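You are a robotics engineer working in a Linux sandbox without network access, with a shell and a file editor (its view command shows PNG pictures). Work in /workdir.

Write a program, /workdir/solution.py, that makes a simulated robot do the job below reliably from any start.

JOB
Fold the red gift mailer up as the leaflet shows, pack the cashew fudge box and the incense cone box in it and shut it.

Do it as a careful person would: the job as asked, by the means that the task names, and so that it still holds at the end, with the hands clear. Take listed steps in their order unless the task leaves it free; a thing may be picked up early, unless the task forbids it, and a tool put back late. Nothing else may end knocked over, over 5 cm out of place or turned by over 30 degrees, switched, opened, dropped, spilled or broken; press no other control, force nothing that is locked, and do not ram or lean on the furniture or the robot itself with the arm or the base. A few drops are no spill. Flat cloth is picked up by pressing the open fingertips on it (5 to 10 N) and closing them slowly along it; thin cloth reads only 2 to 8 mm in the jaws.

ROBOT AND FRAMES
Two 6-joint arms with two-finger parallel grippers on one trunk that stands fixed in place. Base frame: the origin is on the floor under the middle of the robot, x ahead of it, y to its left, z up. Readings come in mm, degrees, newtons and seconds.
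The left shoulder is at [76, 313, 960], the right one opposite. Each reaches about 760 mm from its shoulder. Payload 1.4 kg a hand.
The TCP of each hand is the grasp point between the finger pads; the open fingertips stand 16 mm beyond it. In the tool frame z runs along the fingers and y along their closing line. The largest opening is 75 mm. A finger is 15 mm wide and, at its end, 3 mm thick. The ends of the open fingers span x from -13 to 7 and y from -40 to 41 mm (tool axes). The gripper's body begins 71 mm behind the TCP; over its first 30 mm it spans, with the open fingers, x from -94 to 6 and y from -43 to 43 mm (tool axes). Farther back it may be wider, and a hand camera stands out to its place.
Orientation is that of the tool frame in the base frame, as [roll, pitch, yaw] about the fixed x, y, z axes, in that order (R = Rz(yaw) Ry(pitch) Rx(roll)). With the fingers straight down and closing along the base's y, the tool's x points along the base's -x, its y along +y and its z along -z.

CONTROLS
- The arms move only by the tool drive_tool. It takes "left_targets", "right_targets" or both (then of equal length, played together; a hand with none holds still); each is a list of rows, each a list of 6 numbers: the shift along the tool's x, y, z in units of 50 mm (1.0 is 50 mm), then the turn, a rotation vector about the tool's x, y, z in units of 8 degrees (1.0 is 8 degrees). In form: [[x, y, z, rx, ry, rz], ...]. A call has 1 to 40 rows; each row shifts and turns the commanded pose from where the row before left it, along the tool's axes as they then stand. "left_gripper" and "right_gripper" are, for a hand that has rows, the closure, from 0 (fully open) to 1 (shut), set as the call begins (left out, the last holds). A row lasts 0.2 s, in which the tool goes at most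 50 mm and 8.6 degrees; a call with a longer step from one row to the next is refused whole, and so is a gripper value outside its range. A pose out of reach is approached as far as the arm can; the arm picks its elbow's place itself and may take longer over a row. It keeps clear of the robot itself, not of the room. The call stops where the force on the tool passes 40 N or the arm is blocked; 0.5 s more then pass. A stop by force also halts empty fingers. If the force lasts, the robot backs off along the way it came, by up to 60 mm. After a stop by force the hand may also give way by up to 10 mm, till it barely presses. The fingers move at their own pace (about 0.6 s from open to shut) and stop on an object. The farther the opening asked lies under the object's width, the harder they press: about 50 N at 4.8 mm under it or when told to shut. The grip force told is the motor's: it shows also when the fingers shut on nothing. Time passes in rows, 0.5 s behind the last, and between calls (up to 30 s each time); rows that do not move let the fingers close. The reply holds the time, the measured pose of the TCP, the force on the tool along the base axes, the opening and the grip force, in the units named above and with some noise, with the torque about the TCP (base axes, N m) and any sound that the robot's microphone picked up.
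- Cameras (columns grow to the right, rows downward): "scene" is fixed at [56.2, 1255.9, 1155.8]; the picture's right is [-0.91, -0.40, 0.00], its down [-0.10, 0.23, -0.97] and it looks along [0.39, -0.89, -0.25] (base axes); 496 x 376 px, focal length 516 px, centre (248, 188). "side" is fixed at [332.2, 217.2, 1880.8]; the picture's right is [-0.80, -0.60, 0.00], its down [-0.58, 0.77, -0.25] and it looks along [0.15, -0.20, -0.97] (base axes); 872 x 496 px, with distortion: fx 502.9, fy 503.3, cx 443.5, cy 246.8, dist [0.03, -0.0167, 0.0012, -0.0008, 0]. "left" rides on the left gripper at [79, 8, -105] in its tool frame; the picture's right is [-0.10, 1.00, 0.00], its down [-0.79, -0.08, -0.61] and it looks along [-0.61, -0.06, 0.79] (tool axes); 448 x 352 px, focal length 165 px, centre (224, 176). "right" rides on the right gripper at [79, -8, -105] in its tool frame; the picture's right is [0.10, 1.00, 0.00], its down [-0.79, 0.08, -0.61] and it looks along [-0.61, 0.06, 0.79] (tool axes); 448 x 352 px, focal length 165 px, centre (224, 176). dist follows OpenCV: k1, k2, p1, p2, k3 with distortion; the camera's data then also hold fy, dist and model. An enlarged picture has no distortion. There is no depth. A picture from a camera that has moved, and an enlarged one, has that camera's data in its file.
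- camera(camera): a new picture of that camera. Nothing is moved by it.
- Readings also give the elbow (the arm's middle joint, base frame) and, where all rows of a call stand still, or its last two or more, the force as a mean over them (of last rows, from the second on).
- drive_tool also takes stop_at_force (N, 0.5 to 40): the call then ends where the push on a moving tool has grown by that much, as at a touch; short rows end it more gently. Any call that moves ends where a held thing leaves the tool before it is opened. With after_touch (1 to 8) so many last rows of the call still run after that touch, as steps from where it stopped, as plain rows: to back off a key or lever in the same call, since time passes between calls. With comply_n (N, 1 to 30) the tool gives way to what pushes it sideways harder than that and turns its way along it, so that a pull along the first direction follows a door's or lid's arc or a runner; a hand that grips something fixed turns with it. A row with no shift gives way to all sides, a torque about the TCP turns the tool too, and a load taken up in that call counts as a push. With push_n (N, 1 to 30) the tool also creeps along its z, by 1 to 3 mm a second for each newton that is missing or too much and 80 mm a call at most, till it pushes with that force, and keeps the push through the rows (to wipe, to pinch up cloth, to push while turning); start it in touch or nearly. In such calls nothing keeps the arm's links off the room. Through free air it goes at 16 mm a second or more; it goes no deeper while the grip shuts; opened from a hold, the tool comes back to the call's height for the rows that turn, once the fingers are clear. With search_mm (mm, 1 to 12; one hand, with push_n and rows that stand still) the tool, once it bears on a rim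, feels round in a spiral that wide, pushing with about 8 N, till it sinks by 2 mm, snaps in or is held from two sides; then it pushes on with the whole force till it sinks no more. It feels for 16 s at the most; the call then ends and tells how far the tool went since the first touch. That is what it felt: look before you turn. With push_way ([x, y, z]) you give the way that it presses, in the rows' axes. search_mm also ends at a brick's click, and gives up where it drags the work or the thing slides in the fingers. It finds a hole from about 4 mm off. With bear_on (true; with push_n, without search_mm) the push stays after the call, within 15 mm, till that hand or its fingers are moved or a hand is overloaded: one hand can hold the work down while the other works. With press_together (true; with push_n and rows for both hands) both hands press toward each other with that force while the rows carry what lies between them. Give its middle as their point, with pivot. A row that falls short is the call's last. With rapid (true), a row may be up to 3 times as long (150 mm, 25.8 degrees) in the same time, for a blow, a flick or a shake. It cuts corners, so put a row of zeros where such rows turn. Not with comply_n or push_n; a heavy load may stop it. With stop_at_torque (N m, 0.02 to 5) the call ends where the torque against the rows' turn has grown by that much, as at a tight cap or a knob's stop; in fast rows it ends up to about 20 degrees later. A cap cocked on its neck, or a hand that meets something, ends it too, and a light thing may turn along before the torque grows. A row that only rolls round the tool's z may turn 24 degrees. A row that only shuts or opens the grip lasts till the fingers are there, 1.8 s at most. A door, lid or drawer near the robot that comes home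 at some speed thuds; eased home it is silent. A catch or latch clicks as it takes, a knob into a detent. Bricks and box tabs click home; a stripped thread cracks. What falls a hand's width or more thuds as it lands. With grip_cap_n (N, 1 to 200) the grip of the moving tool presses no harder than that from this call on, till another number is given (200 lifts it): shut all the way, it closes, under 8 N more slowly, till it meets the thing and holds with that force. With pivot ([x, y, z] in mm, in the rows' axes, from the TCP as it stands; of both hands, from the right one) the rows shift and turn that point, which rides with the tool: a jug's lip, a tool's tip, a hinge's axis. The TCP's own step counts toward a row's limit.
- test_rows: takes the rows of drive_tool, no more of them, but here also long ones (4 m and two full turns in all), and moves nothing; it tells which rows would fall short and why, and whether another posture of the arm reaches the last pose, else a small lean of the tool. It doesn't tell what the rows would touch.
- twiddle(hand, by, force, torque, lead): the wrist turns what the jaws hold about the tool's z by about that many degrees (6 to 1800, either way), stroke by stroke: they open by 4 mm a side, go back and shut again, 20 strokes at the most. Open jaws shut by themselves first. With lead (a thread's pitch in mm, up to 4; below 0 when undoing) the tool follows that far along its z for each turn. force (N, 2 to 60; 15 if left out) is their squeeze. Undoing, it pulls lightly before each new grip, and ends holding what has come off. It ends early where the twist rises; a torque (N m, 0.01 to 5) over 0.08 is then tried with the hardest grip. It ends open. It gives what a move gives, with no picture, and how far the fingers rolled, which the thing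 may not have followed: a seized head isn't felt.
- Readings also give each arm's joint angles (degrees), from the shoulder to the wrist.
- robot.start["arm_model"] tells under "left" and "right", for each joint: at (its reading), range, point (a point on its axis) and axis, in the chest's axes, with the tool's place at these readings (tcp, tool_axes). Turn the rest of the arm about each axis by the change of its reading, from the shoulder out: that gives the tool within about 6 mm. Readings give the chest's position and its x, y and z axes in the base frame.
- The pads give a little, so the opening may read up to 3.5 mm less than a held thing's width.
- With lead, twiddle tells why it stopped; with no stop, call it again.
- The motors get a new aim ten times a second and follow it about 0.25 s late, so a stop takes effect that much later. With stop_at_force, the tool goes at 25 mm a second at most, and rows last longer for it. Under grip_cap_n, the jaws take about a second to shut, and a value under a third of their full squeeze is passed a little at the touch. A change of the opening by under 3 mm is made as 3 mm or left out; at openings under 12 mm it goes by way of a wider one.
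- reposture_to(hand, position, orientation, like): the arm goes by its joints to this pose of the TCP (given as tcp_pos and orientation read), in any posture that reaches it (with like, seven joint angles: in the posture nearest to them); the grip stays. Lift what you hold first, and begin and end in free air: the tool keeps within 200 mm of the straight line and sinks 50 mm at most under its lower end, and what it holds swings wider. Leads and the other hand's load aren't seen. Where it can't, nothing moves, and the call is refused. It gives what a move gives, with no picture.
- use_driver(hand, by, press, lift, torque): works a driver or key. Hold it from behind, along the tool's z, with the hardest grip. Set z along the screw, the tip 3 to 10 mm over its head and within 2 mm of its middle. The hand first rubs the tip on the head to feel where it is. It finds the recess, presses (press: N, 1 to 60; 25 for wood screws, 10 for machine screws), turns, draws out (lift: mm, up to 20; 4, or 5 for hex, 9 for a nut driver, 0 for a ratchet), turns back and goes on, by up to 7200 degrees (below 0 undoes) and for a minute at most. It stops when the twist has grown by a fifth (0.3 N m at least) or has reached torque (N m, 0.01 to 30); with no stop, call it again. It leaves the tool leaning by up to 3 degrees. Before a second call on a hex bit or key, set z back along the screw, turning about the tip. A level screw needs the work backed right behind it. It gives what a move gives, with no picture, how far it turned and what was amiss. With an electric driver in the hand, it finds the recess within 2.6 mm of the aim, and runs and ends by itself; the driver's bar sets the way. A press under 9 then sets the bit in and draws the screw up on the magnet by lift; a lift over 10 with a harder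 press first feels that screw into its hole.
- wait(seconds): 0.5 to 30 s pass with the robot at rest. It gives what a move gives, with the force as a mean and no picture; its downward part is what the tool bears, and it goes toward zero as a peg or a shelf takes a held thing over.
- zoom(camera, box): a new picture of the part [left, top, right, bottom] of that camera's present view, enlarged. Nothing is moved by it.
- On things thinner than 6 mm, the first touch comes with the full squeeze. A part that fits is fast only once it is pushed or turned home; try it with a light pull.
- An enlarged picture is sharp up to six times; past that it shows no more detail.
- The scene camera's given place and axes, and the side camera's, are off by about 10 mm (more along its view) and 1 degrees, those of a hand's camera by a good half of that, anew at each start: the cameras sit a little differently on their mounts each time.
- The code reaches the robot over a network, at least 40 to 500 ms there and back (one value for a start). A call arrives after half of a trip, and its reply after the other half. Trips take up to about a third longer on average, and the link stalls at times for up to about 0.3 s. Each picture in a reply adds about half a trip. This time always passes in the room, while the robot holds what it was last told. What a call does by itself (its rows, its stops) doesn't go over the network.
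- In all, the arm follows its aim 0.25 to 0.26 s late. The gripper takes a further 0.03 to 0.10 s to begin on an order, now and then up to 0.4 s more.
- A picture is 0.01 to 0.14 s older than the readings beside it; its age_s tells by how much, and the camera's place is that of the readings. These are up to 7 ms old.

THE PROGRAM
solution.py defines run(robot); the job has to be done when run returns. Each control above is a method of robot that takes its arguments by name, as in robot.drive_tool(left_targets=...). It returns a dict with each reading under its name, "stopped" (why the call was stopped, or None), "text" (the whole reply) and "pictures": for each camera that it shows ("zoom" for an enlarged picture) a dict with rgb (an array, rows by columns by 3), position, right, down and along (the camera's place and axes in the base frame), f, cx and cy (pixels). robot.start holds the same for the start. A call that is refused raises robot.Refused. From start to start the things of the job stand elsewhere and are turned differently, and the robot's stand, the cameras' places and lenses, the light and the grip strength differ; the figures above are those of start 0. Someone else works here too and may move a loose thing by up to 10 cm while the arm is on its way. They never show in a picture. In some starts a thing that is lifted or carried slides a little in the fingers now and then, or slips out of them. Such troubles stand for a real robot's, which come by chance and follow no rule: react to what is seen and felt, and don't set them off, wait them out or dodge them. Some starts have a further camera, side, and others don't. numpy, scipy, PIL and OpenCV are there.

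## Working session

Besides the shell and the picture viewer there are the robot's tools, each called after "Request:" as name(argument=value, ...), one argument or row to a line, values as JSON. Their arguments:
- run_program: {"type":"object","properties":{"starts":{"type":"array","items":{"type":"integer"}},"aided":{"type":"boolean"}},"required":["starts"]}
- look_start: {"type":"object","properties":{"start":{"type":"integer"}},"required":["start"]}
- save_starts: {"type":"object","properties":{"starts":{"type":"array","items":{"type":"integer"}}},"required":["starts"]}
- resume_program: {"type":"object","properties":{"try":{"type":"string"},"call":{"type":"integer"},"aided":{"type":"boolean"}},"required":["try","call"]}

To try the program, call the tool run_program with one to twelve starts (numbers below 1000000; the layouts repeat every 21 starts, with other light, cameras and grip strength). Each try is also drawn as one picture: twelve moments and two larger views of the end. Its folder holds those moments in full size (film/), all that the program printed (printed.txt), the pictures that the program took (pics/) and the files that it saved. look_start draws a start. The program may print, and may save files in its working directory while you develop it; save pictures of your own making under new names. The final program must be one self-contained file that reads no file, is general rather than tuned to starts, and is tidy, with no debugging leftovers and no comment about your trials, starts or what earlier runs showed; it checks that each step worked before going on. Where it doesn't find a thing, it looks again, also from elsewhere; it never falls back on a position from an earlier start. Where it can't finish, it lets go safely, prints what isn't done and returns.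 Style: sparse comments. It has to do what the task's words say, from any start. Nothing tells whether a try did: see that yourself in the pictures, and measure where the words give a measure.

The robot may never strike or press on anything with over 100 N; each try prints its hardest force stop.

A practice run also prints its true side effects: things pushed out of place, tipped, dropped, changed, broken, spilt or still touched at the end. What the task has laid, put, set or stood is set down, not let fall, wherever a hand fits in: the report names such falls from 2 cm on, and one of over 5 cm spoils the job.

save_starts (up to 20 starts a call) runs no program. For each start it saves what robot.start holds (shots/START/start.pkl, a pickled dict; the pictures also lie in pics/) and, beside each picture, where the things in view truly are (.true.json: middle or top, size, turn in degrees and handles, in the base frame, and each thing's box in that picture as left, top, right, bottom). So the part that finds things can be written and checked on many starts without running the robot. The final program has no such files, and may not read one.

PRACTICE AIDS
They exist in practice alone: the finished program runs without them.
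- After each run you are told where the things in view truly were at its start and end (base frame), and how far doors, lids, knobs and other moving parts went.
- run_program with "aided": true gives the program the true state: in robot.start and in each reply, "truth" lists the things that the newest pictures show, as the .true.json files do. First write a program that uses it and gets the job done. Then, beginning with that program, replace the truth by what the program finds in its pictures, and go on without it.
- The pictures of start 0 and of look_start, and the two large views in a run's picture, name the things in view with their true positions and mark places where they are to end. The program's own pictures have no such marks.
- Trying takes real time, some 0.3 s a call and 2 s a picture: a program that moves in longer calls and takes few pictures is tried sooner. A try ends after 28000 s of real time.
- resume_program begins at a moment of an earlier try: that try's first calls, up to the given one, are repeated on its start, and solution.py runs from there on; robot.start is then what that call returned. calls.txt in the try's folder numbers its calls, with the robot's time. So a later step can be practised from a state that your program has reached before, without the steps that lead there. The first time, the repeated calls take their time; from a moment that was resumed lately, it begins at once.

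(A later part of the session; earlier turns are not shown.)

View /tmp/m.png

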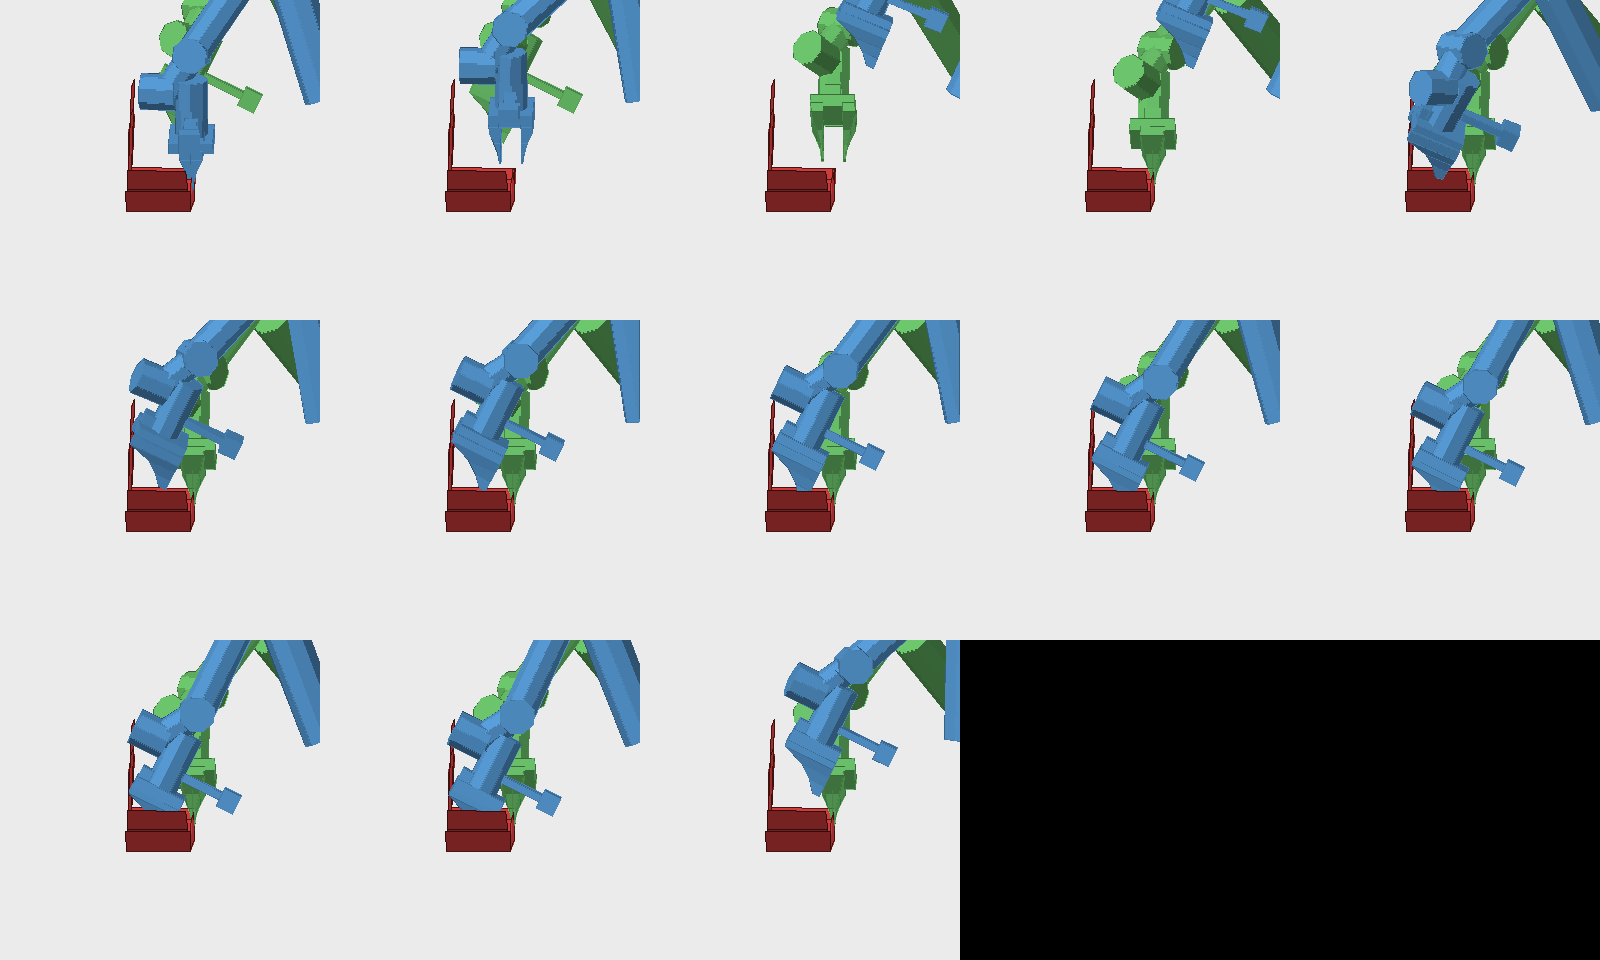

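```bash
cd /workdir && ls -la . src dev
```

```text
.:
total 164
drwxr-xr-x  9 agent agent   4096 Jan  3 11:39 .
drwxr-xr-x 22 root  root    4096 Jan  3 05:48 ..
drwxr-xr-x  2 agent agent   4096 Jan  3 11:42 dev
drwxr-xr-x  3 agent agent   4096 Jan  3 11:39 old
drwxr-xr-x  2 agent agent   4096 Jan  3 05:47 pics
drwxr-xr-x 87 agent agent   4096 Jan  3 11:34 runs
drwxr-xr-x 42 agent agent   4096 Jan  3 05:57 shots
-rw-r--r--  1 agent agent 122039 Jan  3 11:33 solution.py
drwxr-xr-x  2 agent agent   4096 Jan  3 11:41 src
drwxr-xr-x  3 agent agent   4096 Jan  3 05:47 start0

dev:
total 136
drwxr-xr-x 2 agent agent  4096 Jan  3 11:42 .
drwxr-xr-x 9 agent agent  4096 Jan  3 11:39 ..
-rw-r--r-- 1 agent agent  3507 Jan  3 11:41 aid.py
-rw-r--r-- 1 agent agent   859 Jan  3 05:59 aid0.py
-rw-r--r-- 1 agent agent  2733 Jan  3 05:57 base0.py
-rw-r--r-- 1 agent agent  4104 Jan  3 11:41 dry.py
-rw-r--r-- 1 agent agent     0 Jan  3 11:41 dry_extra.py
-rw-r--r-- 1 agent agent   664 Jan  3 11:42 ed.py
-rw-r--r-- 1 agent agent  3894 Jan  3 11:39 geo.py
-rw-r--r-- 1 agent agent  4242 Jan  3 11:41 hooks.py
-rw-r--r-- 1 agent agent  1583 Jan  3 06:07 kin0.py
-rwxr-xr-x 1 agent agent   379 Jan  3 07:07 last.sh
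-rw-r--r-- 1 agent agent  1004 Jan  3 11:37 lay.py
-rw-r--r-- 1 agent agent   138 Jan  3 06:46 lib.py
-rw-r--r-- 1 agent agent   686 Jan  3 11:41 mk.py
-rw-r--r-- 1 agent agent  4247 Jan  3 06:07 model0.py
-rw-r--r-- 1 agent agent   653 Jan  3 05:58 mont.py
-rw-r--r-- 1 agent agent  3801 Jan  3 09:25 opt.py
-rw-r--r-- 1 agent agent   633 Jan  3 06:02 poses.pkl
-rw-r--r-- 1 agent agent  1760 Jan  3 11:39 t_table.py
-rw-r--r-- 1 agent agent   775 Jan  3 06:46 x0.py
-rw-r--r-- 1 agent agent   904 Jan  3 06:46 x1.py
-rw-r--r-- 1 agent agent 34913 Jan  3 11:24 y1.py
-rw-r--r-- 1 agent agent  2837 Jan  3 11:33 y2.py

src:
total 100
drwxr-xr-x 2 agent agent  4096 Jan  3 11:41 .
drwxr-xr-x 9 agent agent  4096 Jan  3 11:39 ..
-rw-r--r-- 1 agent agent  3045 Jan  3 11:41 a_core.py
-rw-r--r-- 1 agent agent 12372 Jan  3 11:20 b_arm.py
-rw-r--r-- 1 agent agent  3789 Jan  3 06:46 c_shape.py
-rw-r--r-- 1 agent agent  7106 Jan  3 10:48 c_space.py
-rw-r--r-- 1 agent agent 10020 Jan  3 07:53 d_sight.py
-rw-r--r-- 1 agent agent  6362 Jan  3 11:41 e_gauge.py
-rw-r--r-- 1 agent agent  7514 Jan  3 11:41 e_table.py
-rw-r--r-- 1 agent agent  6149 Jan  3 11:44 f_job.py
-rw-r--r-- 1 agent agent 22028 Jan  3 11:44 g_steps.py
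```

```bash
cd /workdir && cat src/a_core.py src/b_arm.py
```

```text
import contextlib

import cv2
import numpy as np
from scipy.ndimage import distance_transform_edt
from scipy.optimize import least_squares
from scipy.sparse.csgraph import dijkstra
from scipy.spatial import cKDTree
from scipy.spatial.transform import Rotation

HANDS = ("left", "right")
EX, EY, EZ = np.eye(3)


class Failed(Exception):
    pass


# ---------------------------------------------------------------- geometry

def vec(*a):
    return np.array(a if len(a) > 1 else a[0], float)


def norm(v):
    return np.linalg.norm(v, axis=-1)


def unit(v):
    v = vec(v)
    return v / np.maximum(norm(v), 1e-9)[..., None]


def sind(a):
    return np.sin(np.radians(a))


def cosd(a):
    return np.cos(np.radians(a))


def atand(y, x):
    return np.degrees(np.arctan2(y, x))


def wrap(a):
    return (a + 180) % 360 - 180


def rot(v):
    return Rotation.from_rotvec(np.radians(v)).as_matrix()


def rotvec(R):
    return np.degrees(Rotation.from_matrix(R).as_rotvec())


def about(axis, a):
    """Turn by a (degrees, may be an array) about coordinate axis 0, 1 or 2."""
    a = np.asarray(a, float)
    i, j = (axis + 1) % 3, (axis + 2) % 3
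    R = np.zeros(a.shape + (3, 3))
    R[..., axis, axis] = 1
    R[..., i, i] = R[..., j, j] = cosd(a)
    R[..., j, i] = sind(a)
    R[..., i, j] = -R[..., j, i]
    return R


def pose(R=np.eye(3), p=(0, 0, 0)):
    p = vec(p)
    T = np.zeros(np.broadcast_shapes(R.shape[:-2], p.shape[:-1]) + (4, 4))
    T[..., :3, :3], T[..., :3, 3], T[..., 3, 3] = R, p, 1
    return T


def shift(*p):
    return pose(p=vec(*p))


def nudge(x):
    return pose(rot(x[3:6]), x[:3])


def flat_pose(x, y, yaw, z=0.0):
    return pose(about(2, yaw), (x, y, z))


def yaw_of(T):
    return atand(T[1, 0], T[0, 0])


def inv(T):
    R = np.swapaxes(T[..., :3, :3], -1, -2)
    return pose(R, -(R @ T[..., :3, 3:])[..., 0])


def carry(T, P):
    return vec(P) @ T[:3, :3].T + T[:3, 3]


def blend(S, T, f):
    R = S[:3, :3] @ rot(f * rotvec(S[:3, :3].T @ T[:3, :3]))
    return pose(R, S[:3, 3] + f * (T[:3, 3] - S[:3, 3]))


def facing(z, x):
    """Tool axes with the fingers along z and their straight edge toward x."""
    z = unit(z)
    x = unit(vec(x) - z * (z @ vec(x)))
    return np.c_[x, np.cross(z, x), z]



def lean(x, y, edge):
    """Tool axes: fingers down, their ends tilted toward x and y, their straight edge facing a bearing."""
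    return rot((y, -x, 0)) @ about(2, edge) @ facing(-EZ, EX)


def apart(S, T):
    """How far the corners of a thing of the mailer's size lie apart between two places."""
    return norm(S[:3, 3] - T[:3, 3]) + 2 * norm(rotvec(S[:3, :3].T @ T[:3, :3]))


def climb(score, x, steps):
    """Pattern search for the highest score."""
    best = score(x)
    for step in steps:
        for _ in range(8):
            tries = x + step * np.r_[np.eye(len(x)), -np.eye(len(x))]
            scores = [score(t) for t in tries]
            if max(scores) <= best:
                break
            x, best = tries[np.argmax(scores)], max(scores)
    return x, best

# -------------------------------------------------------------------- arms

JOINTS = [0, 1, 3, 4, 5, 6]
LOWEST = vec(-140, -60, 24, -85, 6, -114)
HIGHEST = vec(165, 112, 168, 85, 174, 114)
STIFFNESS = vec(1.4, 1.4, 1.4, 0.175, 0.175, 0.175)  # N m per degree
FLANGE = vec([[0, 0, 1], [0, 1, 0], [-1, 0, 0]])
WRIST = vec(-44, 0, -166.3)
TIP = vec(0, 0, 16)

# Error model of an arm: base pose, joint zeros, play, sag and camera mount.
ERROR_MEAN = np.r_[np.zeros(12), 0, .1, .05, .15, .12, .2, 0, .02, .02, .35, .35, 0, np.zeros(6)]
ERROR_SPREAD = np.r_[8, 8, 8, 1, 1.2, 1, .7, 1.2, 1.2, 2.5, 2.5, 2.5,
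                     .15, .01, .01, .1, .1, .2, .001, .03, .03, .2, .2, .001, 7, 7, 9, .6, .6, .6]


class Arm:
    def __init__(self, name, model, chest):
        self.name = name
        self.side = 1 if name == "left" else -1
        self.root = vec(*model["point"][0][:2], model["point"][1][2]) + chest
        self.error = ERROR_MEAN.copy()
        self.trim = np.zeros(3)
        self.mount = np.eye(4)
        self.q = self.goal = self.sent = None
        self.way = np.zeros(6)
        self.bias = np.zeros(6)
        self.force = np.zeros(3)
        self.point = TIP
        self.opening = self.width = 75.0
        self.load = np.zeros((0, 4))

    def chain(self, q):
        """Tool pose, joint points and joint axes of the ideal arm."""
        q = np.moveaxis(vec(q), -1, 0)
        R1 = about(2, -self.side * q[0])
        R2, R3, R4 = (R1 @ about(1, a) for a in (q[1], q[1] + q[2] - 90, q[1] + q[2] + q[3] - 90))
        R5 = R4 @ about(2, self.side * (q[4] - 90))
        R = R5 @ about(0, -self.side * q[5]) @ FLANGE
        shoulder = self.root + 20 * R1[..., 0]
        elbow = shoulder + 264 * R2[..., 2]
        cuff = elbow + R3 @ vec(245, 0, 60)
        wrist = cuff + 74 * R4[..., 0]
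        points = np.stack([self.root + 0 * elbow, shoulder, elbow, cuff, wrist, wrist], -2)
        axes = np.stack([-self.side * R1[..., 2], R1[..., 1], R1[..., 1], R1[..., 1],
                         self.side * R4[..., 2], -self.side * R5[..., 0]], -2)
        return pose(R, wrist - R @ WRIST), points, axes

    def solve(self, T):
        """Joint angles of the ideal arm; the elbow reads under its limit where T is too far."""
        R = T[..., :3, :3]
        w = T[..., :3, 3] + R @ WRIST - self.root
        turn = atand(w[..., 1], w[..., 0])
        L = about(2, -turn) @ R @ FLANGE.T
        pitch = atand(-L[..., 2, 0], L[..., 0, 0])
        swing = np.degrees(np.arcsin(np.clip(L[..., 1, 0], -1, 1)))
        roll = atand(-L[..., 1, 2], L[..., 1, 1])
        r = np.hypot(w[..., 0], w[..., 1]) - 20 - 74 * cosd(pitch)
        z = w[..., 2] + 74 * sind(pitch)
        fore = np.hypot(245, 60)
        c = (r * r + z * z - 264 ** 2 - fore ** 2) / (2 * 264 * fore)
        bend = np.degrees(np.arccos(np.clip(c, -1, 1)))
        q2 = atand(r, z) - atand(fore * sind(bend), 264 + fore * cosd(bend))
        q3 = bend + atand(60, 245)
        return np.stack([-self.side * turn, q2, q3 - 100 * np.maximum(c - 1, 0), pitch + 90 - q2 - q3,
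                         90 + self.side * swing, -self.side * roll], -1)

    def weight(self, q):
        """Torque of gravity on each joint."""
        T, P, X = self.chain(q)
        P = np.moveaxis(P, -2, 0)
        hand = T[..., :3, 3] + T[..., :3, :3] @ vec(-42, 0, -92)
        links = [(0, P[0]), (1.24, (P[1] + P[2]) / 2), (.85, (P[2] + P[3]) / 2),
                 (.46, (P[3] + 3 * P[4]) / 4), (.35, P[4]), (.55, hand)]
        arms = np.stack([sum(m * (c - P[i]) for m, c in links[i:]) for i in range(6)], -2)
        return 9.81e-3 * (X[..., 1] * arms[..., 0] - X[..., 0] * arms[..., 1])

    def slack(self, q, way, error):
        load = self.weight(q)
        play = np.tanh(load / 0.02)
        play[..., 0] = way
        return error[6:12] + error[12:18] * play + error[18:24] * load

    def footing(self, error):
        return shift(self.root) @ nudge(error[:6]) @ shift(-self.root)

    def model(self, q, way, error):
        return self.footing(error) @ self.chain(q + self.slack(q, way, error))[0]

    def tool(self, q=None):
        """Where the tool truly is at the motor angles q."""
        return shift(self.trim) @ self.model(self.q if q is None else q, 0, self.error)

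    def angles(self, T):
        q = self.solve(inv(shift(self.trim) @ self.footing(self.error)) @ T)
        return q - self.slack(q - self.error[6:12], 0, self.error)

    def eye(self, q=None):
        return self.tool(q) @ self.mount @ nudge(self.error[24:])

    def at(self, point=None):
        return carry(self.tool(), self.point if point is None else point)

    def lever(self, q, point):
        """Motion of a tool point (m) per radian of each joint."""
        T, P, X = self.chain(q)
        return np.cross(X, carry(T, point) - P) / 1000

    def friction(self, q):
        return vec(.37, .45 + .115 * abs(self.weight(q)[1]), 1, .9, .8, .7)

    def command(self, q, force):
        """Motor aims that hold q against friction while the tool pushes with force."""
        aim = q + self.way * self.friction(q) - vec(0, .25, 0, .1, 0, 0) + self.bias
        aim += self.lever(q, self.point) @ force / STIFFNESS
        return np.clip(aim, LOWEST - 2.5, HIGHEST + 2.5)

    def push(self):
        """Force that the tool exerts, from how far the three big joints trail their aims."""
        lag = (self.sent - self.q - self.way * self.friction(self.q) + vec(0, .25, 0, .1, 0, 0)) * STIFFNESS
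        trust = 1 / (STIFFNESS * self.friction(self.q))
        return np.linalg.lstsq(self.lever(self.q, self.point) * trust[:, None], lag * trust, rcond=None)[0]


def room_in_joints(q):
    return np.minimum(q - LOWEST, HIGHEST - q).min(-1)


class Body:
    """Moves both arms along true poses, making up for their friction and softness."""

    def __init__(self, robot):
        self.robot = robot
        start = robot.start
        self.arms = {h: Arm(h, start["arm_model"][h], np.round(start["chest position"])) for h in HANDS}
        self.left, self.right = self.arms.values()
        self.heard = ""
        self.read(start)
        for h, arm in self.arms.items():
            arm.goal = arm.sent = arm.q
            picture = start["pictures"][h]
            arm.mount = inv(arm.chain(arm.q)[0]) @ pose(facing(picture["along"], picture["right"]), picture["position"])

    def other(self, arm):
        return self.right if arm is self.left else self.left

    def read(self, reply):
        for h, arm in self.arms.items():
            R = Rotation.from_euler("xyz", reply[h + "_orientation"], degrees=True).as_matrix()
            arm.q = arm.solve(pose(R, reply[h + "_tcp_pos"]))
            arm.width = reply[h + "_gripper_width"]
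        self.reply = reply

    def reposture(self, arm, q):
        T = arm.chain(q)[0]
        angles = Rotation.from_matrix(T[:3, :3]).as_euler("xyz", degrees=True)
        self.read(self.robot.reposture_to(hand=arm.name, position=T[:3, 3].tolist(), orientation=angles.tolist(),
                                          like=np.insert(q, 2, 0).tolist()))
        arm.way = np.clip((q - arm.q) / arm.friction(q), -1, 1)
        arm.sent, arm.goal = q, arm.q

    def drive(self, plans, rest=0, fade=3, **options):
        """plans: for each arm a list of (motor angles, force), one for each row."""
        count = max(1, max(len(p) for p in plans.values()) + rest)
        aims = {}
        for arm, plan in plans.items():
            aims[arm] = [arm.sent]
            for i in range(count):
                q, arm.force = plan[min(i, len(plan) - 1)] if plan else (arm.goal, arm.force)
                arm.way = np.clip(arm.way + (q - arm.goal) / 0.12, -1, 1)
                arm.bias *= np.exp(-np.abs(q - arm.goal) / fade)
                arm.goal = q
                aims[arm].append(arm.command(q, arm.force))
        rows = {arm: [] for arm in plans}
        for i in range(count):
            for parts in range(1, 40):
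                steps = {}
                for arm in plans:
                    T = arm.chain(np.linspace(aims[arm][i], aims[arm][i + 1], parts + 1))[0]
                    D = inv(T[:-1]) @ T[1:]
                    steps[arm] = np.c_[D[:, :3, 3] / 50, rotvec(D[:, :3, :3]) / 8]
                if all(norm(s.reshape(-1, 3)).max() < 0.99 for s in steps.values()):
                    break
            for arm in plans:
                rows[arm] += steps[arm].tolist()
        for arm in plans:
            arm.sent = aims[arm][-1]
        for i in range(0, len(rows[arm]), 40):
            call = dict(options)
            for arm in plans:
                call[arm.name + "_targets"] = rows[arm][i:i + 40]
                call[arm.name + "_gripper"] = float(np.clip(1 - arm.opening / 75, 0, 1))
            self.read(self.robot.drive_tool(**call))
            self.heard += self.reply["text"]
            reason = self.reply["stopped"] or "out of reach" * ("out of reach" in self.reply["text"])
            if reason:
                left = {}
                for arm in self.arms.values():
                    arm.sent, plan = arm.q, plans.get(arm, [])
                    left[arm] = plan[np.argmin([norm(q - arm.q) for q, _ in plan] + [np.inf]):]
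                if "left the tool" in reason and not any(len(arm.load) for arm in left):
                    return self.drive(left, rest, fade, **options)
                for arm in left:
                    arm.goal, arm.way, arm.force = arm.q, np.zeros(6), np.zeros(3)
                raise Failed("an arm " + reason)

    def track(self, arm, way, step=12.0, turn=6.0, rows=1):
        """Rows through poses of the arm's working point; each is T or (T, force)."""
        S, F = arm.tool(arm.goal) @ shift(arm.point), arm.force
        poses, forces = [], []
        for item in way:
            T, G = item if isinstance(item, tuple) else (item, np.zeros(3))
            n = int(np.ceil(max(norm(T[:3, 3] - S[:3, 3]) / step, norm(rotvec(S[:3, :3].T @ T[:3, :3])) / turn,
                                norm(G - F) / 2.5, rows)))
            for f in np.arange(1, n + 1) / n:
                poses.append(blend(S, T, f) @ shift(-arm.point))
                forces.append(F + f * (G - F))
            S, F = T, G
        q = arm.angles(np.array(poses))
        if room_in_joints(q).min() < -3:
            raise Failed(f"a move is beyond the {arm.name} arm's reach")
        return list(zip(q, forces))

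    def move(self, arm, *way, step=12.0, turn=6.0, rest=0):
        self.drive({arm: self.track(arm, way, step, turn)}, rest)

    def pursue(self, stops, most=3.0, step=8.0):
        """Move each arm to its stop, then add up to the force most for what it has trailed."""
        plans = {arm: self.track(arm, [stop], step) for arm, stop in stops.items()}
        count = max(len(plan) for plan in plans.values())
        self.drive({arm: self.track(arm, [stop], step, rows=count) for arm, stop in stops.items()}, fade=25)
        for arm in stops:
            limit = most * norm(arm.lever(arm.q, arm.point)) / STIFFNESS + 0.3
            arm.bias = np.clip(arm.bias + 0.6 * (arm.goal - arm.q), -limit, limit)

    def follow(self, arm, *way, most=3.0, step=8.0):
        for stop in way:
            self.pursue({arm: stop}, most, step)

    def swing(self, goals, rest=0):
        """Move by the joints through the given lists of angles."""
        plans = {}
        for arm, stops in goals.items():
            plans[arm], q = [], arm.goal
            for stop in stops:
                n = int(np.abs(stop - q).max() / 5) + 1
                plans[arm] += [(a, np.zeros(3)) for a in np.linspace(q, stop, n + 1)[1:]]
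                q = stop
        self.drive(plans, rest)

    def settle(self, arm, within=1.2, tries=4):
        for _ in range(tries):
            if norm(arm.at() - carry(arm.tool(arm.goal), arm.point)) < within:
                return
            miss = arm.goal - arm.q
            off = np.abs(miss) * norm(arm.lever(arm.q, arm.point)) * 17.5 > within / 2
            back = off & (miss * arm.way < 0.9 * np.abs(miss))
            arm.bias = np.where(back, 0, arm.bias + 0.8 * np.clip(miss, -1, 1) * off)
            arm.way = np.where(off, np.sign(miss), arm.way)
            self.drive({arm: []})

    def grip(self, arm, opening, rest=3, **options):
        arm.opening = opening
        self.drive({arm: []}, rest, **options)
```

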